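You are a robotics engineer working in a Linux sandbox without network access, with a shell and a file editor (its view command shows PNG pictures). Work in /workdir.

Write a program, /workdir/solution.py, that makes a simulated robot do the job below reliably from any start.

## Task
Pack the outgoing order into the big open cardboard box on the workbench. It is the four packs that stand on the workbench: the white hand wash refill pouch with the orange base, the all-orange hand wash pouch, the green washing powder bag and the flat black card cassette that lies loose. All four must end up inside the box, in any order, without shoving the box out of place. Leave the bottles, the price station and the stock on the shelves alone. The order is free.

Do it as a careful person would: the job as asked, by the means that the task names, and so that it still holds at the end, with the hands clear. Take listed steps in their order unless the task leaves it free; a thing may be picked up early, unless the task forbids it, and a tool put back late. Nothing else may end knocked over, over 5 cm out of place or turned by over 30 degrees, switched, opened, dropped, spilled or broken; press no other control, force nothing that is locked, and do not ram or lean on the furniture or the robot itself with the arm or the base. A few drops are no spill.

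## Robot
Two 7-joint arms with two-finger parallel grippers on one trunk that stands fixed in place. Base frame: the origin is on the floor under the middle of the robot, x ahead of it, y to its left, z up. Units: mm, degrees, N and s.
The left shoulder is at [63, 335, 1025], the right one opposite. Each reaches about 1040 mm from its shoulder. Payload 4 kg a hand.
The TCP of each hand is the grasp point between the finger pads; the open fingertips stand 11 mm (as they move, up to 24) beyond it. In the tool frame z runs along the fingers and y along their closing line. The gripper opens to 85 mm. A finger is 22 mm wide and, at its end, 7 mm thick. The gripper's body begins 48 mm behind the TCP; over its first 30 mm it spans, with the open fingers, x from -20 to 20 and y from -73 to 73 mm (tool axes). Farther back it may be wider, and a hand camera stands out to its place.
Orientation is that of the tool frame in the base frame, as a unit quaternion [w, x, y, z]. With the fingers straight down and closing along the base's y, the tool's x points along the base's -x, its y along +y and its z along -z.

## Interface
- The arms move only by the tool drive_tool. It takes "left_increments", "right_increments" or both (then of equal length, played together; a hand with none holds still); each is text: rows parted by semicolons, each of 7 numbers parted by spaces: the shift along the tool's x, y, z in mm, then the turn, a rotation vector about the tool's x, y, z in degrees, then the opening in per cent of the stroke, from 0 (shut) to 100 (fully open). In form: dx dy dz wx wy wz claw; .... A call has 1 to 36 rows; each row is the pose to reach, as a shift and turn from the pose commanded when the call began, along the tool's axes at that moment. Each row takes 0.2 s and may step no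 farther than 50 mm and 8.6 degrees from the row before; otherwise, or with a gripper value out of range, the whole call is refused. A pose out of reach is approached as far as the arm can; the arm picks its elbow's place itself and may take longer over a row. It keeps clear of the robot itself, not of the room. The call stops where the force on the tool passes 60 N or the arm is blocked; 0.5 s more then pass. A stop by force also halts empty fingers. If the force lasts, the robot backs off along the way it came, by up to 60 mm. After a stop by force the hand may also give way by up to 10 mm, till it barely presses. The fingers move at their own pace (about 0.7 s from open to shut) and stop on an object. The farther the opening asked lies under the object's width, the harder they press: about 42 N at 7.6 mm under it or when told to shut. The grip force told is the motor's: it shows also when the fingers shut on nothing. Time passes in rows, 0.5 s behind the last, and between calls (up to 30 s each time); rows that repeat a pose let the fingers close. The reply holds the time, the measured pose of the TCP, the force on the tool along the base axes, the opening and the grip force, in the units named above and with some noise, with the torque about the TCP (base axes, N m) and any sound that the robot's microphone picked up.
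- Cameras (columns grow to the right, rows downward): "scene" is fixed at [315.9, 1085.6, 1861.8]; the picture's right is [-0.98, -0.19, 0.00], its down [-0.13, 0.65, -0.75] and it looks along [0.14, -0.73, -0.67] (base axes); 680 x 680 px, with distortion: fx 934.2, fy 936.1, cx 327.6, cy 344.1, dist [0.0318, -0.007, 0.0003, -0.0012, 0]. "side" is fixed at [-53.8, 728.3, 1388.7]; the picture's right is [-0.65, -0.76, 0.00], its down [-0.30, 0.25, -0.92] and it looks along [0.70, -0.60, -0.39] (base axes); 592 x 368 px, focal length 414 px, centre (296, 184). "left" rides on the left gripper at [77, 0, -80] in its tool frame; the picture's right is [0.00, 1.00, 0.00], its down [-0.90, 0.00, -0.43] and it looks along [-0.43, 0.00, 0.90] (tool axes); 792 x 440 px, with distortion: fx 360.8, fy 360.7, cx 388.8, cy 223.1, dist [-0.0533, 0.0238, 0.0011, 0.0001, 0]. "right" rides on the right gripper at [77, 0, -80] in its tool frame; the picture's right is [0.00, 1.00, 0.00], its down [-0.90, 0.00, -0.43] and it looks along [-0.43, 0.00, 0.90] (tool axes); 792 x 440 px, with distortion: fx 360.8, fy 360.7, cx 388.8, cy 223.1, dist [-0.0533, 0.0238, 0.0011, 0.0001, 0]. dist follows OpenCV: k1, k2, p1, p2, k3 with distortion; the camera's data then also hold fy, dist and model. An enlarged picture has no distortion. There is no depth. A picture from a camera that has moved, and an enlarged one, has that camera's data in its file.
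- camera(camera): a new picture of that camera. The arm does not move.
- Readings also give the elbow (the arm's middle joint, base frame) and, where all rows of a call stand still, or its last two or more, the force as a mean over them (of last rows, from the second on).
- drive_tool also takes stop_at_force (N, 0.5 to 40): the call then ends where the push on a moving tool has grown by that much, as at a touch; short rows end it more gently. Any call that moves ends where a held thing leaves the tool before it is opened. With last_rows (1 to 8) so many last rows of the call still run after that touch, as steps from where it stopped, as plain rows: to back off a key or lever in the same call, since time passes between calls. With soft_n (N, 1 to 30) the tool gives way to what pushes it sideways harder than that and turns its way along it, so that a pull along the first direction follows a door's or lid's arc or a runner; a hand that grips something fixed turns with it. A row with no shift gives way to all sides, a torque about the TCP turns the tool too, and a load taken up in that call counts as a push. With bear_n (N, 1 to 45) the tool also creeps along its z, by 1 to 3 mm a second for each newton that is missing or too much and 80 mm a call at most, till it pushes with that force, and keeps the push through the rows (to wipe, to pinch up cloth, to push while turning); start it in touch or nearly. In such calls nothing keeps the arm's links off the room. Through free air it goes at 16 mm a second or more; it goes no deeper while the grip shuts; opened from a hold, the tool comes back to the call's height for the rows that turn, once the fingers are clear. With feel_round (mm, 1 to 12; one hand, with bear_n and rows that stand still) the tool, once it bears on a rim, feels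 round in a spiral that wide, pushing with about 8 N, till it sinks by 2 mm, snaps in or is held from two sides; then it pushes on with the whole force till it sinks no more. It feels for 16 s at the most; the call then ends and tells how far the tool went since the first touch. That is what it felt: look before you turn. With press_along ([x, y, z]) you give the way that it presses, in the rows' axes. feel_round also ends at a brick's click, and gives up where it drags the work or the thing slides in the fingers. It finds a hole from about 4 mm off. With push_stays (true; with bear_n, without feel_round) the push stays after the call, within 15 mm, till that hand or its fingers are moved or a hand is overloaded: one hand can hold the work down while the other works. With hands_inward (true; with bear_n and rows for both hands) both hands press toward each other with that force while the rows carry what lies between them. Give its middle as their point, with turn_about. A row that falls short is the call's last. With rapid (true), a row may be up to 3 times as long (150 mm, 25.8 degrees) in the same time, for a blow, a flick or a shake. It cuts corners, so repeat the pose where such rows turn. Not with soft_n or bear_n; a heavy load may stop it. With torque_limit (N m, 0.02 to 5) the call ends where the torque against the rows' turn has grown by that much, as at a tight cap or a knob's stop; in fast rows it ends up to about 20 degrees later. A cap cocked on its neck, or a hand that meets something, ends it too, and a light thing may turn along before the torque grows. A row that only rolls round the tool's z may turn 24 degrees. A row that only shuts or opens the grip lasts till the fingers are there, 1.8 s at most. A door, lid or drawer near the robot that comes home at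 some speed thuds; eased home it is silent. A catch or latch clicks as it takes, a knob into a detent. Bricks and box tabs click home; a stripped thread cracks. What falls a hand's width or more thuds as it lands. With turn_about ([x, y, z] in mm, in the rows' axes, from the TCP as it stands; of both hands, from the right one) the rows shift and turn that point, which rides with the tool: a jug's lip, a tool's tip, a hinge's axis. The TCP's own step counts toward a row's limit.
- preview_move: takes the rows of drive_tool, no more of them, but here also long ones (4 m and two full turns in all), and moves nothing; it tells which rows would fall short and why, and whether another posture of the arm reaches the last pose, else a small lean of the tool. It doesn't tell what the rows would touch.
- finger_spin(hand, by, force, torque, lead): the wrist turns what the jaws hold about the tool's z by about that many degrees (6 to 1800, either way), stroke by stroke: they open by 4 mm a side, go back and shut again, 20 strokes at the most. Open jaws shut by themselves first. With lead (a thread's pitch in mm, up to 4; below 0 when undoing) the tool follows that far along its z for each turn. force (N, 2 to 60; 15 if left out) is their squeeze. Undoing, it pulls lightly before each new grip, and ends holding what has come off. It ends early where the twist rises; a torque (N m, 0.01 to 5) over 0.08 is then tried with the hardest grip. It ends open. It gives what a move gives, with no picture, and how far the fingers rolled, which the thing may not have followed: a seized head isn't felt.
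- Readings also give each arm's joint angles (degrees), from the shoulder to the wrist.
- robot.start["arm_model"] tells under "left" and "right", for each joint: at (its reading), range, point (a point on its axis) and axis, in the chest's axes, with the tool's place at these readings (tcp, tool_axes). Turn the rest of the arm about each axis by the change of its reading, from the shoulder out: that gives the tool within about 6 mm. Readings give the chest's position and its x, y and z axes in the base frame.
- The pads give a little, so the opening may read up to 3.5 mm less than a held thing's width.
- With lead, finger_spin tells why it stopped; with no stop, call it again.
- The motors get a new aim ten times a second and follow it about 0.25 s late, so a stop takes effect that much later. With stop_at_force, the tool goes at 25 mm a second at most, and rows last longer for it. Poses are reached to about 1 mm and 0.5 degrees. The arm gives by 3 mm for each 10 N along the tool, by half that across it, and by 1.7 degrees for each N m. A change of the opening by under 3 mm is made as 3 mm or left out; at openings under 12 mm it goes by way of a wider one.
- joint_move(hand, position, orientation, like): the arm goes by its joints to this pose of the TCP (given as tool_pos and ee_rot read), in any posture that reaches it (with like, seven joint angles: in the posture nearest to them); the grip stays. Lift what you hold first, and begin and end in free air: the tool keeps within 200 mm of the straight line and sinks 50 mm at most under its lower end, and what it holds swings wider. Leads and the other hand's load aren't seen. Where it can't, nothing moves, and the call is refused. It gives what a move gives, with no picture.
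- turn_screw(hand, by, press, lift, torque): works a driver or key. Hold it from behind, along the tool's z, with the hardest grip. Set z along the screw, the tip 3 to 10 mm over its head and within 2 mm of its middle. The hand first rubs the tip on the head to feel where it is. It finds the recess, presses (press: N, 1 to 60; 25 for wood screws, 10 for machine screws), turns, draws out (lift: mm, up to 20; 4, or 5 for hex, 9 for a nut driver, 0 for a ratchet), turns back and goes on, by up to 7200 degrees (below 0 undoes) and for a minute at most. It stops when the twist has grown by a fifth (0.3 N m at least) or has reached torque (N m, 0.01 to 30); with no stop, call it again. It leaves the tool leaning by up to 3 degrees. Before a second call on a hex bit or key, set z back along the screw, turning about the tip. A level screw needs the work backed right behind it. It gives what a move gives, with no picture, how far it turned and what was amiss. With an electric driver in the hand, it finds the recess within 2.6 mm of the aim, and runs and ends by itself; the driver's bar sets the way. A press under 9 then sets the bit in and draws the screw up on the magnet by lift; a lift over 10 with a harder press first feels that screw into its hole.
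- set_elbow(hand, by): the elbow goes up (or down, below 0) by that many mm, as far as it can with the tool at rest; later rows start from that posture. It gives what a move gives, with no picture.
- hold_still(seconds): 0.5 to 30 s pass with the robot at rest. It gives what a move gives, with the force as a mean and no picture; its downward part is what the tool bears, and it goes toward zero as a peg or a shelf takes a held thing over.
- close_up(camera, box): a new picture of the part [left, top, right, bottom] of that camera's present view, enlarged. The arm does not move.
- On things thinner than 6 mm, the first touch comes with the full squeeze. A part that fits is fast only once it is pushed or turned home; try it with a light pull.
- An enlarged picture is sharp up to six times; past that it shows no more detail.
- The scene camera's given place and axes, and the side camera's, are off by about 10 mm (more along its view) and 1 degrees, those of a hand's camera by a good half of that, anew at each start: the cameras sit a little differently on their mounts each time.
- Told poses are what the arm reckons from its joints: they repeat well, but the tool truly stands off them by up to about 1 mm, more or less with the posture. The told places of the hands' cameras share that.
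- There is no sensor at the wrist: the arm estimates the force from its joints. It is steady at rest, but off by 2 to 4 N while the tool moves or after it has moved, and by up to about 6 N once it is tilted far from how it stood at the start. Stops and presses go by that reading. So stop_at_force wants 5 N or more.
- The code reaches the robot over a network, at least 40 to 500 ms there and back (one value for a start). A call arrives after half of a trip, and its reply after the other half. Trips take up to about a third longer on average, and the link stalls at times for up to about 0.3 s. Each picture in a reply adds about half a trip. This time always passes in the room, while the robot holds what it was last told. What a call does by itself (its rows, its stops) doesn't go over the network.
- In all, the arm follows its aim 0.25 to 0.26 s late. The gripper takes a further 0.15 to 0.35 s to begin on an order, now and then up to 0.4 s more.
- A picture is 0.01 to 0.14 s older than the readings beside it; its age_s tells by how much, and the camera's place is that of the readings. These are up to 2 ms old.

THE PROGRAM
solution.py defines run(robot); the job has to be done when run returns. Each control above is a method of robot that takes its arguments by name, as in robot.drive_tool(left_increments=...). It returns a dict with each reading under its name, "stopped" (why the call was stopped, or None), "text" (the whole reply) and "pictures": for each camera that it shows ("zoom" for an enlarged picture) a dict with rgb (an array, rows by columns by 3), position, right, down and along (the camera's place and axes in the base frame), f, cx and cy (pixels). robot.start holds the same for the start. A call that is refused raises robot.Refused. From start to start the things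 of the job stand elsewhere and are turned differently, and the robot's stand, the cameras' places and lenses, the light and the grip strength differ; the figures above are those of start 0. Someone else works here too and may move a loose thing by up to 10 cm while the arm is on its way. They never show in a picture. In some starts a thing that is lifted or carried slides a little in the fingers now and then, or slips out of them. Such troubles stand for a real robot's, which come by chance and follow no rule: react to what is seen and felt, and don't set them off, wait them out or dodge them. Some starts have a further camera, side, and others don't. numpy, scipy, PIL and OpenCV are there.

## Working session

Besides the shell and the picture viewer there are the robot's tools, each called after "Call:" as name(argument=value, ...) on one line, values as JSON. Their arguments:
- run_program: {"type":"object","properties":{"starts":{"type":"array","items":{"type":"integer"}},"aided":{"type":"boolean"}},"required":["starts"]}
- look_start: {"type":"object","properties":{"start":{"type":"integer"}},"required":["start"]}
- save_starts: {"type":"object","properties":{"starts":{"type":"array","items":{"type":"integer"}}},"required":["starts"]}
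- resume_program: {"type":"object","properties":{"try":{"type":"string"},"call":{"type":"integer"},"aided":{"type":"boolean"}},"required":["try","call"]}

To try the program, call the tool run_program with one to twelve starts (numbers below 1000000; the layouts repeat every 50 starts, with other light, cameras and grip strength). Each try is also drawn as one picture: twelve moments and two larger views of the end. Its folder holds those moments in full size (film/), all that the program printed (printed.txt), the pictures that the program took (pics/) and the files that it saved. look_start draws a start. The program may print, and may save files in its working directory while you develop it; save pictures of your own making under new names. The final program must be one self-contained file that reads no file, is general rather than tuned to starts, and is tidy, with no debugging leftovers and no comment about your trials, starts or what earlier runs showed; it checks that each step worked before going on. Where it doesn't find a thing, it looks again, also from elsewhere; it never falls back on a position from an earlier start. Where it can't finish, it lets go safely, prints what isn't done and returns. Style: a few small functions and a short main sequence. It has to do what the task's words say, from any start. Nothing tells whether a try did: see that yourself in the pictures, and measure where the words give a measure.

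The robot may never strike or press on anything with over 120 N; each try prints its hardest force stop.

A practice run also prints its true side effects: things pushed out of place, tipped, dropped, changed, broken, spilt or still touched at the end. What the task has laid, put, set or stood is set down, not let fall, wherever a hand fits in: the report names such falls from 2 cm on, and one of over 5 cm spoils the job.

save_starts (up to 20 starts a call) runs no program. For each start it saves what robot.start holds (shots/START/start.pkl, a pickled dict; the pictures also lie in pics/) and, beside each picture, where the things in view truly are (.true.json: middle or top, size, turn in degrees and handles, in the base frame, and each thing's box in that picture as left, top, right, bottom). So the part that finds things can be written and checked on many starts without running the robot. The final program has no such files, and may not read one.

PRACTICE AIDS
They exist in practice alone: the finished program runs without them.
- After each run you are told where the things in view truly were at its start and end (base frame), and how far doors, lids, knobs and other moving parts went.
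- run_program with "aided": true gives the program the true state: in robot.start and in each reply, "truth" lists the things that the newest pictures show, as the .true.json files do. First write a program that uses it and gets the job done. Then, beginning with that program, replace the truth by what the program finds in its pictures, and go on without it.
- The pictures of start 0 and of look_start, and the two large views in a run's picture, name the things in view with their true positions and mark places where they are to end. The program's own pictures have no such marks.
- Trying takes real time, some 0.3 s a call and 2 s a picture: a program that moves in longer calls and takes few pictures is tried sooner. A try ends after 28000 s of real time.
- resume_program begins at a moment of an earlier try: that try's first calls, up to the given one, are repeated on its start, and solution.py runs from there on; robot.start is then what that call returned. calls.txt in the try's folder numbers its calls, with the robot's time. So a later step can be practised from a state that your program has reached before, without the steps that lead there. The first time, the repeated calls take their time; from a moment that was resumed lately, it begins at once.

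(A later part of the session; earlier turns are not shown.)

```bash
cd /workdir/dev; wc -l p_*.py devlog.py; cat build.sh; cat p_geom.py p_see.py
```

```text
   77 p_arm.py
  199 p_geom.py
  212 p_main.py
  143 p_plan.py
  175 p_see.py
   73 devlog.py
  879 total
cd /workdir/dev; cat p_geom.py p_see.py p_plan.py p_arm.py p_main.py $1 > ../solution.py; python -c "import ast;ast.parse(open('/workdir/solution.py').read())"; wc -l ../solution.py
from dataclasses import dataclass, replace
from functools import cached_property

import cv2
import numpy as np
from scipy.optimize import least_squares
from scipy.spatial.transform import Rotation

BENCH, FLOOR, RIM, CLEAR = 760.0, 765.0, 1000.0, 1085.0
BENCH_MIDDLE, BENCH_SPAN = np.array([665, 0, 0]), np.array([335, 720, 96])
DEPTH = 47
SIDE = {"left": 1, "right": -1}
UPPER_ARM, FOREARM, WRIST = 420.8, 314.4, 309.5
FLIP = Rotation.from_euler("x", 180, degrees=True)
UP = np.array([0, 0, 1.0, 0, 0, 0])
CAMERA_PLACE, CAMERA_AIM = np.array([77, 0, -80]), np.array([-.34, 0, .94])
COLOURS = ("white", "green", "orange", "vivid", "black", "card")
RANDOM = np.random.default_rng(0)


@dataclass(eq=False)
class Thing:
    name: str
    size: tuple
    kg: float
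    sure: float
    pose: np.ndarray = None
    plan: np.ndarray = None
    packed: bool = False

    @property
    def soft(self):
        return self.size[2] > 100

    @property
    def gap(self):
        return 55 if self.soft else 85

    @property
    def hand(self):
        return "left" if self.pose[1] > 0 else "right"


def wrap(turn, period=360):
    return (turn + period / 2) % period - period / 2


def turned(points, turn):
    c, s = np.cos(np.radians(turn)), np.sin(np.radians(turn))
    x, y = points[..., 0], points[..., 1]
    return c * x - s * y, s * x + c * y


def heading(turn):
    return np.stack([np.cos(np.radians(turn)), np.sin(np.radians(turn))], -1)


def placed(points, poses):
    x, y = turned(points, poses[..., 2:])
    return np.stack(np.broadcast_arrays(x + poses[..., :1], y + poses[..., 1:2], points[..., 2]), -1)


def inside(points, box, margin=0):
    u, v = turned(points[..., :2] - box.pose[:2], -box.pose[2])
    return (abs(u) < box.size[0] / 2 + margin) & (abs(v) < box.size[1] / 2 + margin)


def dot(a, b):
    return np.einsum("...i,...i", a, b)


def length(v):
    return np.sqrt(dot(v, v) + 1e-9)


def unit(v):
    return v / length(v)[..., None]


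def minimise(cost, guess, spread, count=160, rounds=12):
    mean, spread = np.array(guess, float), np.array(spread, float)
    best, least = mean, np.inf
    for _ in range(rounds):
        trials = np.vstack([best, mean + spread * RANDOM.standard_normal((count, len(mean)))])
        costs = cost(trials)
        elite = trials[np.argsort(costs)[:count // 8]]
        best, least = elite[0], costs.min()
        mean, spread = elite.mean(0), .35 * spread + .7 * elite.std(0)
    return best, least


def attitude(poses):
    return Rotation.from_euler("ZXY", poses[..., [3, 5, 4]] * [1, 1, -1], degrees=True) * FLIP


def tool_axes(poses):
    (ca, ct, cl), (sa, st, sl) = (np.moveaxis(f(np.radians(poses[..., 3:])), -1, 0) for f in (np.cos, np.sin))
    x = np.stack([ca * ct + sa * sl * st, sa * ct - ca * sl * st, cl * st], -1)
    y = np.stack([sa * cl, -ca * cl, -sl], -1)
    return np.stack([x, y, np.cross(x, y)], -2)


def shoulder(hand):
    return np.array([63, 334.5 * SIDE[hand], 1025])


def bearing(hand, xy):
    d = xy[..., :2] - shoulder(hand)[:2]
    return np.degrees(np.arctan2(d[..., 1], d[..., 0]))


def hand_spheres(gap):
    tip = 24 - 13 * (gap / 85) ** 3
    finger = [(7, gap / 2 + 4, tip - 4, 5), (-7, gap / 2 + 4, tip - 4, 5), (0, gap / 2 + 3, tip - 24, 11),
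              (0, gap / 2 + 14, tip - 52, 17), (0, 29 + .32 * gap, tip - 71, 18), (0, 44 + .14 * gap, tip - 90, 20),
              (58, 27, -158, 28)]
    body = [(0, 0, -70, 22), (0, 0, -130, 45), (0, 0, -185, 40), (0, 0, -235, 40), (0, 0, -295, 48),
            (-43, 0, -102, 24), (81, 0, -102, 26)]
    return np.array(finger + [(x, -y, z, r) for x, y, z, r in finger] + body)


def pack_spheres(pack):
    w, t, h = pack.size
    if not pack.soft:
        return np.array([(x * (w / 2 - 12), y * (t / 2 - 12), BENCH + h / 2, h / 2) for x in (-1, 0, 1) for y in (-1, 1)])
    return np.array([(x * (w / 2 - 48), 0, BENCH + z, t / 2) for x in (-1, 1) for z in (t / 2, 85)]
                    + [(x * (w / 2 - 20), 0, BENCH + 12, 12) for x in (-1, 1)]
                    + [(x * (w / 2 - 10), 0, BENCH + h - z, 12) for x in (-1, 1) for z in (10, 65, 130)])


def solids(thing):
    x, y, yaw = thing.pose
    w, t, h = thing.size
    if thing.name == "box":
        return [(x, y, yaw, w / 2 + 8, t / 2 + 8, RIM, 8), (x, y, yaw, w / 2 + 21, t / 2 + 21, RIM - 70, 21)]
    if thing.soft:
        return [(x, y, yaw, w / 2 - 22, t / 2 - 11, BENCH + .6 * h, 999), (x, y, yaw, w / 2 - 8, 3, FLOOR + h, 999)]
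    return [(x, y, yaw, w / 2 - 6, t / 2 - 6, FLOOR + h, 999)]


def clearance(centres, radii, things):
    least = np.full(centres.shape[:-1], 999.0)
    for x, y, yaw, half_x, half_y, top, wall in (block for thing in things for block in solids(thing)):
        u, v = turned(centres - [x, y, 0], -yaw)
        u, v, above = abs(u) - half_x, abs(v) - half_y, centres[..., 2] - top
        beside = np.where((u > 0) & (v > 0), np.sqrt(u * u + v * v), np.maximum(u, v))
        beside = np.maximum(beside, -beside - wall)
        corner = np.sqrt(beside * beside + above * above)
        least = np.minimum(least, np.where((beside > 0) & (above > 0), corner, np.maximum(beside, above)))
    return (least - radii).min(-1)


def angle(sine, cosine):
    return np.degrees(np.arctan2(sine, cosine))


def posture(hand, poses):
    """The joint angles with the elbow up, and where elbow and wrist then are, from the shoulder."""
    axes = tool_axes(poses)
    x, z = axes[..., 0, :], axes[..., 2, :]
    wrist = poses[..., :3] - WRIST * z - shoulder(hand)
    span, out = length(wrist), unit(wrist)
    across = unit(np.cross([0, 0, 1], out))
    along = np.minimum((UPPER_ARM ** 2 - FOREARM ** 2 + span ** 2) / (2 * span), UPPER_ARM)[..., None]
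    elbow = out * along + np.cross(out, across) * np.sqrt(UPPER_ARM ** 2 - along ** 2)
    fore = unit(wrist - elbow)
    joints = [-SIDE[hand] * angle(out[..., 1], out[..., 0]), angle(dot(elbow, np.cross(across, [0, 0, 1])), elbow[..., 2]), 0 * span,
              angle(length(np.cross(elbow, fore)), dot(elbow, fore)), SIDE[hand] * angle(dot(z, across), dot(z, np.cross(across, fore))),
              angle(length(np.cross(fore, z)), dot(fore, z)), SIDE[hand] * angle(dot(np.cross(fore, x), z), dot(fore, x))]
    return np.array(joints), elbow, wrist


def arm_body(hand, poses, gap, kg=0):
    """Spheres round hand and forearm, and how much is to spare in reach, joint range and shoulder load."""
    (_, pitch, _, _, twist, bend, roll), elbow, wrist = posture(hand, poses)
    moment = length((1.98 * elbow + 1.94 * wrist + (1.05 + kg) * (poses[..., :3] - shoulder(hand)))[..., :2]) * 9.81e-3
    spare = np.min([731 - length(wrist), length(wrist) - 300, 2 * (pitch + 5), 2 * (115 - bend), 2 * (bend - 8), 125 - abs(twist),
                    160 - abs(roll), 10 * (33.7 - moment)], 0)
    spheres = hand_spheres(gap)
    forearm = (shoulder(hand) + wrist)[..., None, :] - unit(wrist - elbow)[..., None, :] * [[70], [150]]
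    centres = np.concatenate([poses[..., None, :3] + spheres[:, :3] @ tool_axes(poses), forearm], -2)
    return centres, np.append(spheres[:, 3], [45, 45]), spare


def sway(pack, poses):
    """Where a pouch hangs, from the tool point: its top bends round the fingertips as the hand leans."""
    return heading(poses[..., 3] + 90) * poses[..., 5:] * .57 * pack.soft


def pack_body(pack, grasps, poses):
    spheres = pack_spheres(pack)
    keep = [1, 1, 1, 1, 0, 0] if pack.soft else 1
    start, end = (p[..., :3] + np.insert(sway(pack, p), 2, 0, -1) for p in (grasps, poses))
    held = (placed(spheres, pack.pose) - start[..., None, :]) @ tool_axes(grasps * keep).swapaxes(-1, -2)
    return end[..., None, :] + held @ tool_axes(poses * keep), spheres[:, 3]


def short(value, wish, need):
    return (np.clip(wish - value, 0, wish - need) / (wish - need)) ** 2 + np.maximum(need - value, 0)


def ramp(value, none, full):
    return np.clip((value - none) / (full - none), 0, 1)


class Camera:
    """A hand camera, with the error of its mount and the look of the bench in its colours."""

    def __init__(self):
        self.offset, self.wood = np.zeros(6), np.zeros(3)


class View:
    def __init__(self, picture, camera):
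        self.camera = camera
        self.position = np.array(picture["position"])
        self.axes = np.array([picture[k] for k in ("right", "down", "along")])
        self.lens = np.array([[picture["f"], 0, picture["cx"]], [0, picture["fy"], picture["cy"]], [0, 0, 1]])
        self.rgb = cv2.undistort(picture["rgb"], self.lens, np.array(picture["dist"]))
        v, u = np.indices(self.rgb.shape[:2])
        x, y = (u - picture["cx"]) / picture["f"], (v - picture["cy"]) / picture["fy"] - .2
        fingers = (y > 0) & (abs(x) > .31 + .3 * y) & (abs(x) < .47 + 1.25 * y)
        self.free = cv2.erode(np.uint8(self.rgb.any(2) & ~fingers), np.ones((9, 9)), borderValue=0)
        r, g, b = cv2.split(np.log(cv2.GaussianBlur(np.float32(self.rgb), (0, 0), 1) + 6))
        self.tones = cv2.merge([r - b, g - (r + b) / 2, (r + g + b) / 3])

    def mount(self, offset):
        return self.position + offset[:3] @ self.axes, Rotation.from_rotvec(offset[3:], degrees=True).as_matrix().T @ self.axes

    def project(self, points):
        position, axes = self.mount(self.camera.offset)
        seen = np.float32(points - position) @ np.float32(self.lens @ axes).T
        return seen[..., :2] / np.maximum(seen[..., 2:], 1)

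    def index(self, pixels):
        rows, columns = self.free.shape
        return np.clip(pixels[..., 1] + .5, 0, rows - 1).astype(int) * columns + np.clip(pixels[..., 0] + .5, 0, columns - 1).astype(int)

    def shows(self, thing, box):
        """The pixels in which a thing can appear: those in the box's mouth if it is packed, else the others."""
        if thing is box:
            return self.free.ravel()
        position, axes = self.mount(self.camera.offset)
        v, u = np.indices(self.free.shape)
        rays = np.dstack([u, v, np.ones_like(u)]) @ np.linalg.inv(self.lens).T @ axes
        depth = (position[2] - RIM) / np.maximum(-rays[..., 2:], 1e-3)
        mouth = inside(position + depth * rays, box) & (position[2] > RIM)
        return (self.free * (mouth == thing.packed)).ravel()

    @cached_property
    def evidence(self):
        """Pixel by pixel, blurred and sharp: the colours that the packs have, then the edges by their direction."""
        warm, green, light = np.moveaxis(self.tones - self.camera.wood, -1, 0)
        cool = ramp(warm, -.06, -.14) * ramp(warm, -.7, -.5)
        colours = {"white": cool * ramp(green, .02, -.01) * ramp(light, -1.2, -.7),
                   "green": np.maximum(cool * ramp(green, .01, .04), ramp(warm, .35, .15) * ramp(green, .05, .1)),
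                   "orange": ramp(warm, .1, .35),
                   "vivid": ramp(warm, .55, .9),
                   "black": ramp(warm, -.05, -.2) * ramp(light - cv2.GaussianBlur(light, (0, 0), 12), 0, -.2),
                   "card": ramp(warm, -.2, -.08) * ramp(warm, .7, .4)}
        dx, dy = (cv2.Sobel(self.tones * np.float32([1, 2, 1.5]), -1, *order) / 8 for order in ((1, 0), (0, 1)))
        power = cv2.GaussianBlur((dx * dx + dy * dy).sum(2), (0, 0), 5) + .02 ** 2
        edges = [(dy * dy - dx * dx).sum(2) / power, -2 * (dx * dy).sum(2) / power]
        maps = np.float32(np.dstack([colours[name] for name in COLOURS] + edges) * self.free[..., None])
        return [np.float16(m).reshape(-1, maps.shape[2]) for m in (cv2.GaussianBlur(maps, (0, 0), 4), maps)]


def calibrate(views, cameras):
    """Finds how the hand cameras sit on their mounts, from the points that several views share."""
    sift, rays, marks = cv2.SIFT_create(2500, contrastThreshold=.02), [], []
    for view in views:
        points, described = sift.detectAndCompute(view.rgb, view.free)
        rays.append(unit(np.array([(*point.pt, 1) for point in points]) @ np.linalg.inv(view.lens).T))
        marks.append(described)
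    pairs = np.array([(i, j, *rays[i][best.queryIdx], *rays[j][best.trainIdx]) for j in range(len(views)) for i in range(j)
                      for best, second in cv2.BFMatcher().knnMatch(marks[i], marks[j], k=2) if best.distance < .75 * second.distance])

    def meet(offsets, pairs):
        mounts = [view.mount(offsets.reshape(-1, 6)[cameras.index(view.camera)]) for view in views]
        positions, axes = (np.array(part) for part in zip(*mounts))
        i, j = pairs[:, :2].T.astype(int)
        a, b = (pairs[:, None, 2:5] @ axes[i])[:, 0], (pairs[:, None, 5:] @ axes[j])[:, 0]
        base, normal = positions[j] - positions[i], np.cross(a, b)
        depths = np.array([dot(np.cross(base, ray), normal) / (dot(normal, normal) + 1e-9) for ray in (b, a)])
        usable = (depths.min(0) > 180) & (dot(normal, normal) > .01)
        return 360 * dot(base, unit(normal)) / (np.hypot(*depths) + 1e-9), positions[i, 2] + a[:, 2] * depths[0] - BENCH, usable

    spread = np.tile([5, 5, 5, .5, .5, .5], len(cameras))
    offsets, on_bench = 0 * spread, []
    miss, _, usable = meet(offsets, pairs)
    pairs = pairs[usable & (abs(miss) < 10)]

    def errors(offsets):
        miss, height, _ = meet(offsets, pairs)
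        return np.r_[miss, height[on_bench] / 5, offsets / spread]

    for scale in (3, 1, .5):
        offsets = least_squares(errors, offsets, loss="cauchy", f_scale=scale, x_scale=spread).x
        on_bench = abs(meet(offsets, pairs)[1]) < 10
    bench = np.mgrid[480:900:10, -450:450:10, BENCH:BENCH + 1].reshape(3, -1).T
    for camera, offset in zip(cameras, offsets.reshape(-1, 6)):
        camera.offset = offset
        spots = [(view, view.index(view.project(bench))) for view in views if view.camera is camera]
        tones = np.vstack([view.tones.reshape(-1, 3)[at[view.free.flat[at] > 0]] for view, at in spots])
        camera.wood = np.median(tones[tones[:, 2] > np.median(tones[:, 2])], 0)


def ring(half_x, half_y, z, steps):
    points = between(np.array([(half_x * x, half_y * y, z) for x, y in ((1, 1), (-1, 1), (-1, -1), (1, -1), (1, 1))]), steps)
    return np.vstack([points[-1], points])


def outline(thing):
    """Chains of points along a thing's edges, and spots on it by the colours that they may show."""
    w, t, h = thing.size
    top = FLOOR + h if thing.packed else BENCH + h
    if thing.name == "box":
        rims = [ring(w / 2 + out, t / 2 + out, RIM, 6) for out in (-1, 3, 7)]
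        return rims, {"card": rims[1][1::2]}
    if not thing.soft:
        return [ring(45.5, 25, top, 4)], {"black": ring(w / 2 - 6, t / 2 - 6, top, 2)[1:], "white": ring(33, 8, top, 2)[1:]}
    side = np.array([(w / 2 - inset, 0, top - down) for down, inset in ((0, 0), (20, 1), (40, 3), (60, 6), (85, 9), (110, 12))])
    seam, brand, middle = ([(x * (w / 2 - 9 - down / 10), 0, top - down) for x in (-1, -.33, .33, 1)] for down in (7, 35, 110))
    base = [(x, y * (t / 2 - 8), top - h + 20) for x in (-20, 20) for y in (-1, 1)]
    orange = "vivid" if thing.packed else "orange"
    spots = {"green": {"green": seam + brand + base, "green white": middle},
             "orange": {orange: middle + base, f"{orange} white": seam + brand},
             "white": {"white": seam + brand, f"white {orange}": middle, orange: base}}[thing.name]
    return [np.linspace(side[0], side[0] * [-1, 1, 1], 13), side, side * [-1, 1, 1]], spots


def matcher(thing, views, box):
    """A function that tells how well the views agree with the thing standing at given poses."""
    chains, spots = outline(thing)
    points = np.vstack([*chains, *spots.values()])
    ends = np.cumsum([len(chain) for chain in chains])
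    starts = np.setdiff1d(np.arange(ends[-1]), ends - 1)
    wanted = np.float32([[name in colours for name in COLOURS] for colours in spots for _ in spots[colours]])
    groups = np.float32([[(colours == group) / len(spots[group]) for group in spots] for colours in spots for _ in spots[colours]])
    masks = [view.shows(thing, box) for view in views]

    def match(poses, sharp):
        world = placed(points, poses)
        edges, colours, edges_seen, colours_seen = 0, 0, .15 * len(views), .15 * len(views)
        for view, mask in zip(views, masks):
            pixels, maps = view.project(world), view.evidence[sharp]
            step = pixels[:, starts + 1] - pixels[:, starts]
            dx, dy = step[..., 0], step[..., 1]
            edge, spot = view.index(pixels[:, starts] + step / 2), view.index(pixels[:, ends[-1]:])
            along = (maps[edge, -2] * (dx * dx - dy * dy) + maps[edge, -1] * 2 * dx * dy) / (dx * dx + dy * dy + 4)
            edges, edges_seen = edges + (along * mask[edge]).mean(1), edges_seen + mask[edge].mean(1)
            colours, colours_seen = colours + dot(maps[spot, :-2], wanted) * mask[spot] @ groups, colours_seen + mask[spot] @ groups
        return (edges / edges_seen + .3) * (colours / colours_seen + .05).prod(1) ** (1 / len(spots))

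    return match


def locate(thing, views, box, others, near, span):
    """The pose within a span of a given one that fits the views best, and how well it does."""
    match = matcher(thing, views, box)
    steps = [np.linspace(-half, half, int(half / step) * 2 + 3) for half, step in zip(span, (12, 12, 12 if thing.kg else 6))]
    poses = near + np.stack(np.meshgrid(*steps), -1).reshape(-1, 3)
    feet = placed(np.array([(x * (thing.size[0] / 2 - 30), 0, BENCH) for x in (-1, 0, 1)]), poses)
    free = (clearance(feet, 0, others) > 20) & (abs(poses - BENCH_MIDDLE) <= BENCH_SPAN)[:, :2].all(1)
    poses = poses[free if thing is box else free & (inside(poses, box) == thing.packed)]
    if not len(poses):
        return None, 0
    scores = np.concatenate([match(part, 0) for part in np.array_split(poses, len(poses) // 4000 + 1)])
    for count, spread in ((500, 5), (250, 4), (100, 3), (40, 2), (20, 1.5), (10, 1), (5, .5)):
        trials = poses[np.argsort(-scores)[:count], None] + spread * np.insert(RANDOM.standard_normal((5000 // count, 3)), 0, 0, 0)
        trials = np.clip(trials, near - span, near + span)
        scores = match(trials.reshape(-1, 3), 1).reshape(len(trials), -1)
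        poses, scores = trials[np.arange(len(trials)), scores.argmax(1)], scores.max(1)
    return poses[scores.argmax()], scores.max()
```

```bash
cd /workdir/dev; cat p_plan.py p_arm.py
```

```text
def between(corners, steps):
    share = np.linspace(0, 1, steps + 1)[1:, None]
    legs = corners[..., :-1, None, :] * (1 - share) + corners[..., 1:, None, :] * share
    return legs.reshape(*corners.shape[:-2], -1, corners.shape[-1])


def at_level(pack, grasps, poses, level):
    centres, radii = pack_body(pack, grasps, poses)
    return poses + UP * (level - (centres[..., 2] - radii).min(-1))[:, None]


def eased(pack, poses, back, incline):
    out = bearing(pack.hand, poses)
    moved = poses + np.c_[-back[:, None] * heading(out), 0 * back, 0 * back, incline[:, None] * heading(out - poses[:, 3])]
    moved[:, :2] += sway(pack, poses) - sway(pack, moved)
    return moved


def transfer(pack, box, plans):
    """The tool's way: hover, grasp, lifted, high, over the box, nearly down, as low as the hand fits, the floor."""
    face, tilt, lean, along, back, incline, u, v, turn, pitch, lean_in, drop, back_in, incline_in = plans.T
    out = bearing(pack.hand, pack.pose)
    az, tilt = out + face + wrap(pack.pose[2] - out - face, 180), np.clip(tilt, -15, 45)
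    cos, sin = heading(tilt).T
    depth = np.minimum(DEPTH, 52 * cos - 20 * abs(sin)) if pack.soft else 6 + 0 * cos
    at = pack.pose[:2] + heading(az) * np.clip(along, -42, 42)[:, None] * (not pack.soft)
    grasp = np.c_[at, BENCH + pack.size[2] - depth, az, tilt, lean * heading(out - az)[:, 1] * pack.soft]
    spot = box.pose[:2] + np.c_[turned(np.c_[u, v], box.pose[2])]
    down = np.c_[spot, 0 * u, bearing(pack.hand, spot) + turn, tilt + pitch, lean_in * heading(-turn)[:, 1] * pack.soft]
    for pose in (grasp, down):
        pose[:, :2] -= sway(pack, pose)
    floor = at_level(pack, grasp, down, FLOOR)
    down = floor + np.maximum(drop, 0)[:, None] * UP
    high = at_level(pack, grasp, eased(pack, grasp, back, incline), RIM + 30)
    over = at_level(pack, grasp, eased(pack, down, back_in, incline_in), RIM + 30)
    lifted = eased(pack, grasp, back, 0 * back) + 40 * UP
    return np.stack([grasp + 85 * UP, grasp, lifted, high, over, down + 40 * UP, down, floor], 1)


def trouble(pack, box, others, reserved, plans):
    way = transfer(pack, box, plans)
    poses = np.concatenate([way[:, :3], between(way[:, 2:4], 3), way[:, 3:5].mean(1, keepdims=True),
                            way[:, 4:5], between(way[:, 4:6], 3), way[:, 6:7]], 1)
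    centres, radii, spare = arm_body(pack.hand, poses, pack.gap, pack.kg * (np.arange(12) > 1)[:, None])
    body, sizes = pack_body(pack, way[:, 1:2], np.concatenate([poses[:, 1:-1], way[:, 7:]], 1))
    taking = clearance(body[:, :5], sizes, [box, *others])
    putting = np.minimum(clearance(body[:, 6:], sizes, [box, *others]).min(1), clearance(body[:, -1], sizes, reserved))
    outside = np.abs(turned(body[:, -1].mean(1) - [*box.pose[:2], 0], -box.pose[2])).T - np.array(box.size[:2]) / 2 + 45
    fall = body[:, -1, :, 2].mean(1) - pack_spheres(pack)[:, 2].mean() - (FLOOR - BENCH) + way[:, 6, 2] - way[:, 7, 2]
    swing = abs(poses[..., 4] - poses[:, :1, 4]).max(1) * pack.soft
    shallow = (way[:, 1, 2] + DEPTH - BENCH - pack.size[2]) * pack.soft
    terms = [(pack.kg * shallow / 9) ** 2, short(spare.min(1), 15, 0), 4 * np.maximum(-spare.min(1), 0), short(clearance(centres, radii, [box, *others]).min(1), 28, 8),
             short(taking.min(1) + np.maximum(15 - taking[:, 0], 0), 25, 8), short(putting, 28, 10), 5 * np.maximum(outside.max(1), 0),
             short(-abs(poses[..., 5]).max(1), -25, -45), short(-swing, 0, -15), short(-fall, 0, -42) + fall / 20,
             ((way[:, [1, 6], 5] / [35, 11]) ** 2).sum(1) * pack.soft, ((plans[:, 1] - 15) / 45) ** 2,
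             ((plans / [300, 1e9, 150, 100, 120, 60, 1e9, 1e9, 250, 150, 150, 100, 250, 60]) ** 2).sum(1)]
    return sum(terms)


SPREAD = np.array([50, 16, 15, 30, 40, 10, 45, 35, 25, 15, 15, 12, 35, 15])


def plan_one(pack, box, others, corner):
    cost = lambda plans: trouble(pack, box, others, [], plans) - plans[:, 6:8] @ corner / 150
    turns = wrap(box.pose[2] - bearing(pack.hand, box.pose) + np.array([0, 90]), 180)
    guesses = [[0, 20, 5, 0, 20, 5, *corner * [80, 50], turn, 0, 0, 0, 10, 10] for turn in turns]
    if not pack.soft:
        guesses.append([0, -10, 0, 42, 0, 0, 0, 0, 0, 65, 0, 0, 10, 5])
    tries = [minimise(cost, guess, SPREAD, 120, 9) for guess in guesses]
    pack.plan, _ = minimise(cost, min(tries, key=lambda found: found[1])[0], SPREAD / 4, 120, 12)
    return trouble(pack, box, others, [], pack.plan[None])[0]


def as_packed(pack, box):
    way = transfer(pack, box, pack.plan[None])[0]
    return replace(pack, pose=np.r_[pack_body(pack, way[1], way[6])[0].mean(0)[:2], way[6, 3]], packed=True)


def polish(order, packed, box):
    costs = []
    for k, pack in enumerate(order):
        spots = [as_packed(p, box) for p in order]
        cost = lambda plans: trouble(pack, box, packed + spots[:k] + order[k + 1:], spots[k + 1:], plans)
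        pack.plan, least = minimise(cost, pack.plan, SPREAD / 4, 120, 12)
        costs.append(least)
    return max(costs)


def draft(todo, packed, box, shuffle):
    """Gives each pack a corner of the box, and an order in which none is in another's way."""
    corners = np.array([(1, 1), (1, -1), (-1, 1), (-1, -1)])
    x, y = turned(corners * box.size[:2], box.pose[2])
    corners = corners[RANDOM.permutation(4) if shuffle else np.lexsort([-x, y < np.median(y)])]
    for pack in packed[:4 - len(todo)]:
        corners = np.delete(corners, np.argmax(corners @ turned(pack.pose[:2] - box.pose[:2], -box.pose[2])), 0)
    todo = sorted(todo, key=lambda pack: (pack.soft, pack.hand, -pack.pose[0]))
    corner, order = dict(zip(todo, corners)), []
    while todo:
        for pack in todo + todo[:1]:
            others = packed + [as_packed(p, box) for p in order] + [p for p in todo if p is not pack]
            if plan_one(pack, box, others, corner[pack]) < 10:
                break
        todo.remove(pack)
        order.append(pack)
    return order


def schedule(todo, packed, box):
    """The packs in the order to take them, each with its plan."""
    best, least = todo, np.inf
    for attempt in range(10):
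        order = [replace(pack) for pack in todo]
        if attempt or any(pack.plan is None for pack in order):
            order = draft(order, packed, box, attempt > 0)
        worst = polish(order, packed, box)
        if worst > 3:
            worst = polish(order, packed, box)
        if worst < least:
            best, least = order, worst
        if least < 3.5 + .4 * attempt:
            break
    return best, least


def aloft(pose):
    return pose + max(CLEAR - pose[2], 0) * UP


def viewpoint(hand, target, eye, things):
    """A pose that brings the hand's camera close to the eye point, looking at the target."""
    def cost(poses):
        centres, radii, spare = arm_body(hand, poses, 85)
        axes = tool_axes(poses)
        camera = poses[:, :3] + CAMERA_PLACE @ axes
        aim = unit(target - camera) - CAMERA_AIM @ axes
        return (short(spare, 20, 5) + short(clearance(centres, radii, things), 60, 40) + np.maximum(CLEAR - poses[:, 2], 0)
                + dot(camera - eye, camera - eye) / 50 ** 2 + dot(aim, aim) / .15 ** 2
                + ((poses[:, 3] - bearing(hand, poses)) / 40) ** 2 + (poses[:, 5] / 25) ** 2)

    out = bearing(hand, target)
    return minimise(cost, [*eye[:2] - 50 * heading(out), eye[2] - 100, out, 30, 0], [60, 60, 40, 20, 15, 15], rounds=16)[0]


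class Arm:
    def __init__(self, robot, hand):
        self.robot, self.hand, self.reply, self.gap = robot, hand, robot.start, 85
        self.camera = Camera()
        self.mirror = np.array([1, SIDE[hand], 1, SIDE[hand], 1, SIDE[hand]])

    def read(self, name):
        return np.array(self.reply[f"{self.hand}_{name}"], float)

    @property
    def pose(self):
        at = self.read("tool_pos")
        az, lean, tilt = (Rotation.from_quat(np.roll(self.read("ee_rot"), -1)) * FLIP).as_euler("ZXY", degrees=True)
        rolled = bearing(self.hand, at) - SIDE[self.hand] * self.read("joint angles")[6]
        return np.array([*at, rolled + wrap(az - rolled), -tilt, lean])

    def drive(self, poses, **options):
        for first in range(0, len(poses), 36):
            part, here = poses[first:first + 36], self.pose
            back = attitude(here).inv()
            rows = np.c_[back.apply(part[:, :3] - here[:3]), (back * attitude(part)).as_rotvec(degrees=True)]
            text = "; ".join(" ".join(f"{v:.2f}" for v in (*row, self.gap / .85)) for row in rows)
            self.reply = self.robot.drive_tool(**{f"{self.hand}_increments": text}, **options)
            if self.reply["stopped"] or length(self.pose[:3] - part[-1, :3]) > 12:
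                return False
        return True

    def move(self, *corners, step=36.0, **options):
        way = np.vstack([self.pose, *corners])
        rows = np.maximum(np.linalg.norm(np.diff(way[:, :3], axis=0), axis=1) / step, np.abs(np.diff(way[:, 3:], axis=0)).sum(1) / 7.5)
        marks = np.r_[0, np.cumsum(rows + 1e-6)]
        at = np.linspace(0, marks[-1], int(marks[-1]) + 2)
        at = np.convolve(np.r_[0, 0, at, at[-1], at[-1]], np.ones(3) / 3, "valid")[1:]
        return self.drive(np.stack([np.interp(at, marks, way[:, k]) for k in range(6)], 1), **options)

    def travel(self, pose):
        """Goes to a pose in free air by the joints, which also brings the elbow back up."""
        self.rise()
        try:
            self.reply = self.robot.joint_move(hand=self.hand, position=pose[:3].tolist(), like=posture(self.hand, pose)[0].tolist(),
                                               orientation=np.roll(attitude(pose).as_quat(), 1).tolist())
        except self.robot.Refused:
            self.move(pose)

    def settle(self, pose, force):
        """Goes down to a pose unless something is in the way; a stop that leaves the load as it was is tried again."""
        load = self.load()
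        for _ in range(6):
            height = self.pose[2]
            if self.move(pose, step=8, stop_at_force=force):
                return True
            if load - self.load() > force - 2 or height - self.pose[2] < 4 or self.read("width") < .6:
                break
        return False

    def grip(self, gap):
        self.gap = gap
        return self.drive(self.pose[None])

    def look(self):
        return View(self.robot.camera(camera=self.hand)["pictures"][self.hand], self.camera)

    def load(self, seconds=0):
        if seconds:
            self.reply = self.robot.hold_still(seconds=seconds)
        return -self.read("force")[2]

    def holds(self, pack):
        low, high = (.6, 25) if pack.soft else (pack.size[1] - 6, pack.size[1] + 4)
        return low < self.read("width") < high

    def rise(self):
        pose = self.pose
        if pose[2] < CLEAR - 10:
            self.move(aloft(pose))
```

```bash
cd /workdir/dev; cat p_main.py devlog.py
```

```text
SURVEY = np.array([(500, 300, 1270, -80, 20, 28), (560, 170, 1340, -20, 45, 0), (690, 360, 1270, 0, 38, 0), (500, 450, 1320, 10, 38, 0)])
SEEN, SEEN_INSIDE = .38, .55


class Job:
    def __init__(self, robot):
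        self.arms = {hand: Arm(robot, hand) for hand in SIDE}
        self.box = Thing("box", (362, 271, 240), 0, .75)
        self.packs = [Thing("cassette", (114, 74, 30), .2, 1.5), Thing("green", (160, 78, 220), 1.05, 1.1),
                      Thing("orange", (135, 74, 225), .75, 1.1), Thing("white", (125, 72, 225), .75, .8)]
        self.busy, self.blocked, self.doubted, self.unseen = None, [], set(), set()

    def known(self, but=None):
        return [thing for thing in (self.box, *self.packs) if thing.pose is not None and thing is not but]

    def use(self, hand):
        """Sends the other arm home, so that only one is over the bench."""
        if self.busy and self.busy.hand != hand:
            self.busy.travel(SURVEY[-1] * self.busy.mirror)
        self.busy = self.arms.get(hand)
        return self.busy

    def tour(self, jitter):
        views = []
        for hand in sorted(SIDE, key=lambda hand: self.arms[hand] is not self.busy):
            arm = self.use(hand)
            for pose in SURVEY:
                arm.travel(pose * arm.mirror + jitter * RANDOM.uniform(-1, 1, 6) * [40, 50, 20, 20, 6, 12])
                views.append(arm.look())
        return views

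    def find(self, views):
        """Places the box and the packs that are not in it; the surest match claims its spot first."""
        pose, score = locate(self.box, views, self.box, [], BENCH_MIDDLE, BENCH_SPAN * [1, .5, 1])
        self.box.pose = pose if score > self.box.sure else self.box.pose
        missing = [pack for pack in self.packs if not pack.packed]
        for pack in missing:
            pack.pose = None
        fits = {}
        while missing and self.box.pose is not None:
            for pack in missing:
                if pack not in fits or any(np.linalg.norm(fits[pack][0][:2] - p.pose[:2]) < 110 for p in self.known() if p.kg):
                    fits[pack] = locate(pack, views, self.box, self.known(), BENCH_MIDDLE, BENCH_SPAN)
            pack = max(missing, key=lambda pack: fits[pack][1])
            pack.pose = fits[pack][0] if fits[pack][1] > SEEN else None
            missing.remove(pack)

    def survey(self, start):
        views = [View(start["pictures"][hand], arm.camera) for hand, arm in self.arms.items()] + self.tour(0)
        calibrate(views, [arm.camera for arm in self.arms.values()])
        self.find(views)

    def spot(self, thing, views):
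        """Finds a thing near where it was thought to be; tells how far off that was."""
        others = self.known(thing) if thing.kg else []
        pose, score = locate(thing, views, self.box, others, thing.pose, np.array([120, 120, 96]))
        if score < thing.sure:
            return np.inf
        shift = np.linalg.norm([*pose[:2] - thing.pose[:2], 2 * wrap(pose[2] - thing.pose[2], 180)])
        thing.pose = pose - [0, 0, 180 * round((pose[2] - thing.pose[2]) / 180)]
        return shift

    def look_round(self, arm, target, aside, above):
        """Two views of a point, from above and from either side."""
        views = []
        for side in (1, -1):
            arm.travel(viewpoint(arm.hand, target, target + np.r_[side * aside, above], self.known()))
            views.append(arm.look())
        return views

    def inspect(self, arm, pack):
        top = np.r_[pack.pose[:2], BENCH + pack.size[2] - 30]
        for aside, above in ((110, 240), (170, 360)) if pack.soft else ((50, 450), (120, 450)):
            shift = self.spot(pack, self.look_round(arm, top, aside * heading(pack.pose[2] + 90), above))
            if shift < np.inf:
                return shift
        pack.pose = None
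        return shift

    def still_there(self, arm, pack):
        """A last look between the fingers. It steers them onto the cassette; a pouch seen edge-on is doubted only once."""
        if pack.soft:
            _, score = locate(pack, [arm.look()], self.box, [], pack.pose, np.full(3, 7))
            if score > .45 * pack.sure or pack.name in self.doubted:
                return True
            self.doubted.add(pack.name)
            return False
        for height in (85, 26):
            arm.move(self.way(pack)[1] + height * UP, step=12, stop_at_force=10)
            if self.spot(pack, [arm.look()]) > 12:
                return False
        return arm.move(self.way(pack)[1] + 24 * UP)

    def take(self, arm, pack):
        if self.inspect(arm, pack) > 20:
            return False
        hover, _, _, high = self.way(pack)[:4]
        arm.travel(aloft(high))
        arm.gap = pack.gap
        if not (arm.move(high, hover, step=6, stop_at_force=12) and self.still_there(arm, pack)):
            return False
        grasp = self.way(pack)[1]
        arm.move(grasp, step=6, stop_at_force=9)
        if arm.pose[2] > grasp[2] + 4:
            return False
        arm.grip(0)
        return arm.holds(pack)

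    def way(self, pack):
        return transfer(pack, self.box, pack.plan[None])[0]

    def lower(self, arm, near, floor, brisk):
        """Goes down until something bears the pack; tells the load that the hand felt while it hung."""
        hanging = arm.load()
        if arm.move(near, step=20) if brisk else arm.settle(near, 9):
            hanging = (hanging + arm.load()) / 2
            arm.settle(floor - 8 * UP, 6)
        return hanging

    def let_go(self, arm, pack, hanging):
        """Opens and draws the fingers off. Film may cling to a pad: rocking, pushing past it and pinching anew strip it off."""
        here = arm.pose
        arm.grip(pack.gap)
        for attempt in range(20):
            if not pack.soft or all(arm.move(here + rise * UP, step=8) and arm.load(.6) < hanging - 3 for rise in range(15, 90, 15)):
                return
            rocks = arm.pose + RANDOM.uniform(-1, 1, (30, 6)) * [0, 0, 0, 10, 15, 0]
            centres, radii, spare = arm_body(arm.hand, rocks, pack.gap)
            arm.move(*rocks[(spare > 0) & (clearance(centres, radii, self.known(pack)) > 5)][:attempt % 4], here, step=8, stop_at_force=20)
            arm.move(here - 16 * UP, step=6, stop_at_force=15)
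            arm.move(here, step=6)
            arm.grip(0 if attempt % 2 else 75)
            arm.grip(pack.gap)
        raise Stuck(f"the {pack.name} pack clings to a finger")

    def carry(self, arm, pack):
        """Sets the pack down in the box, or back on the bench if the way is blocked. A pouch creeps in the fingers, so it goes briskly."""
        _, grasp, lifted, high, over, near, down, floor = self.way(pack)
        risen = arm.move(lifted, high, step=28)
        if risen and arm.holds(pack) and arm.move(over, step=28) and arm.holds(pack):
            hanging = self.lower(arm, near, floor, pack.soft and not self.unseen)
            if arm.pose[2] < down[2] + (45 if pack.soft else 25):
                self.let_go(arm, pack, hanging)
                arm.move(*[pose for pose in (near, over) if pose[2] > arm.pose[2]])
                pack.pose, pack.packed = as_packed(pack, self.box).pose, True
                return
            if arm.holds(pack):
                self.blocked.append(replace(as_packed(pack, self.box), size=(70, 60, 200)))
                arm.move(over, step=28)
        if arm.holds(pack) and (not risen or arm.move(high, step=28)):
            self.let_go(arm, pack, self.lower(arm, lifted, grasp, False))
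        else:
            pack.pose = None

    def review(self, arm, last):
        """Looks into the box from two sides, to learn where it stands now and where the packs stand in it."""
        views = self.look_round(arm, np.r_[self.box.pose[:2], RIM - 60], np.array([0, 70 * SIDE[arm.hand]]), 420)
        self.spot(self.box, views)
        self.unseen = set()
        for pack in self.packs:
            if pack.packed or pack is last:
                others = [thing for thing in self.known(pack) if thing.packed or thing is self.box]
                pose, score = locate(replace(pack, packed=True), views, self.box, others, self.box.pose, np.array([200, 200, 96]))
                if score > SEEN_INSIDE:
                    pack.pose, pack.packed = pose, True
                elif pack.packed:
                    self.unseen.add(pack.name)

    def work(self):
        searches = 0
        for _ in range(24):
            if len(self.known()) < 5 and searches < 4:
                searches += 1
                self.find(self.tour(1))
            packed = [pack for pack in self.packs if pack.packed]
            todo = [pack for pack in self.known() if pack.kg and not pack.packed]
            if not todo:
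                if len(packed) == 4 or searches == 4:
                    return
                continue
            order, _ = schedule(todo, packed + self.blocked, self.box)
            self.packs = order + [pack for pack in self.packs if pack not in todo]
            pack = order[0]
            arm = self.use(pack.hand)
            taken = self.take(arm, pack)
            if taken:
                searches = 0
                self.carry(arm, pack)
            arm.grip(pack.gap)
            arm.rise()
            arm.grip(85)
            if pack.packed or taken and pack.pose is None and inside(arm.pose, self.box, 100):
                self.review(arm, pack)


class Stuck(Exception):
    pass


def run(robot):
    job = Job(robot)
    try:
        job.survey(robot.start)
        job.work()
        job.use(None)
    except (Stuck, robot.Refused) as reason:
        print("Stopped:", reason)
    for pack in job.packs:
        if not pack.packed:
            print(f"Not done: the {pack.name} pack is not in the box.")


import pickle, time, builtins, traceback
np.set_printoptions(precision=1, suppress=True, linewidth=200)
NAMES={'cassette':'card cassette','white':'hand wash refill pouch','orange':'sandal hand wash pouch','green':'washing powder bag','box':'open cardboard box'}
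TRUTH={}; STATE={'n':0,'tag':'','t':0}
def log(*a):
    with open('log.txt','a') as f: builtins.print(*a,file=f)
def print(*a): log('PRINT',*a); builtins.print(*a)
def _look(self):
    r=self.robot.camera(camera=self.hand)
    for t in r.get('truth') or []: TRUTH[t['name']]=t
    p=dict(r['pictures'][self.hand]); p['rgb']=cv2.imencode('.png',p['rgb'])[1]; STATE['n']+=1
    import sys; tag=sys._getframe(1).f_code.co_name
    if tag=='look_round': tag=sys._getframe(2).f_code.co_name
    pickle.dump({'pic':p,'pose':self.pose,'hand':self.hand,'gap':self.gap,'truth':dict(TRUTH),'cam':(self.camera.offset,self.camera.wood),
                 'things':[(t.name,t.pose,t.packed) for t in (STATE['job'].box,*STATE['job'].packs)]},open(f"v{STATE['n']:03d}_{tag}.pkl",'wb'))
    return View(r['pictures'][self.hand],self.camera)
Arm.look=_look
_locate=locate
def locate(thing,views,*a,**k):
    p,s=_locate(thing,views,*a,**k); t=TRUTH.get(NAMES[thing.name]); e=''
    if t and p is not None: e=f"err {np.array([*turned(p[:2]-t['centre'][:2],-p[2]),wrap(p[2]-t.get('yaw',np.nan),180)])} z{t['centre'][2]:.0f}"
    log(f"  loc v{STATE['n']} {thing.name}{' IN' if thing.packed else ''} n={len(views)} {p} s={s:.2f} was {thing.pose} {e}"); return p,s
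locate=locate
def swivel(a):
    p=a.pose; reach=p[:3]-WRIST*tool_axes(p)[2]-shoulder(a.hand); out=unit(reach); ac=unit(np.cross([0,0,1],out)); e=a.read('elbow')-shoulder(a.hand)
    return np.degrees(np.arctan2(e@ac,e@np.cross(out,ac)))
_drive=Arm.drive
def _d(self,poses,**o):
    ok=_drive(self,poses,**o); import sys; fr=sys._getframe(1)
    while fr.f_code.co_name in('move','grip','settle','<lambda>','<genexpr>','drive'): fr=fr.f_back
    f=fr.f_code.co_name
    err=self.pose-poses[-1]; x=''
    for t in self.reply.get('truth') or []: TRUTH[t['name']]=t
    if f in('carry','lower','let_go') and STATE.get('pack') and TRUTH:
        c=np.array(TRUTH[NAMES[STATE['pack']]]['centre']); b=TRUTH[NAMES['box']]
        cu=turned(np.array(TRUTH[NAMES[STATE['pack']]].get('corners',[c]))-self.pose[:3],-self.pose[3])[0]
        x=f" ext={cu.min():.0f}:{cu.max():.0f} uvz={np.r_[turned(c[:2]-self.pose[:2],-self.pose[3]),c[2]-self.pose[2]].round().astype(int)} box={b['centre'][:2]}{b.get('yaw')}"
    if 1:
        log(f"    {f} t={self.reply['time_s']:.0f} {self.hand[0]} {self.pose} err={err[:3]}{'' if np.abs(err[3:]).max()<2 else err[3:]} F={self.read('force')} w={self.read('width')} j={self.read('joint angles').round().astype(int)} sw={swivel(self):.0f}{x} {'' if ok else 'STOP '+(self.reply['stopped'] or '           short')[11:70]}")
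    return ok
Arm.drive=_d
_travel=Arm.travel
def _t(self,pose):
    _travel(self,pose); err=self.pose-pose
    log(f"    travel t={self.reply['time_s']:.0f} {self.hand[0]} {self.pose} err={err[:3]} j={self.read('joint angles').round().astype(int)} sw={swivel(self):.0f} {'STOP '+self.reply['stopped'] if self.reply['stopped'] else ''}")
Arm.travel=_t
_schedule=schedule
def schedule(*a):
    t=time.process_time(); o,c=_schedule(*a); log(f'PLAN {c:.1f} {time.process_time()-t:.0f}s',[p.name for p in o],o[0].plan.round()); return o,c
for _n in ('take','carry','let_go','tour'):
    def _w(f,n):
        def g(self,*a,**k):
            if n!='tour': STATE['pack']=a[1].name
            r=f(self,*a,**k)
            if n=='take' and r: log('WAY',*[w.round().astype(int) for w in self.way(a[1])[[1,4,6,7]]],'gf',a[0].read('gripper_force'))
            if n!='tour': log(f'{n.upper()} {a[1].name} -> {r if n!="carry" else a[1].packed}')
            else: log('TOUR')
            return r
        return g
    setattr(Job,_n,_w(getattr(Job,_n),_n))
_init=Job.__init__
def _i(self,robot):
    _init(self,robot); STATE['job']=self
    for t in robot.start.get('truth') or []: TRUTH[t['name']]=t
    pickle.dump({h:robot.start['pictures'][h]|{'rgb':cv2.imencode('.png',robot.start['pictures'][h]['rgb'])[1]} for h in SIDE},open('v000_start.pkl','wb'))
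Job.__init__=_i
_run=run
def run(robot):
    try: _run(robot)
    except Exception: log('CRASH',traceback.format_exc())
    log('END',[(p.name,p.pose) for p in STATE['job'].known()])
```

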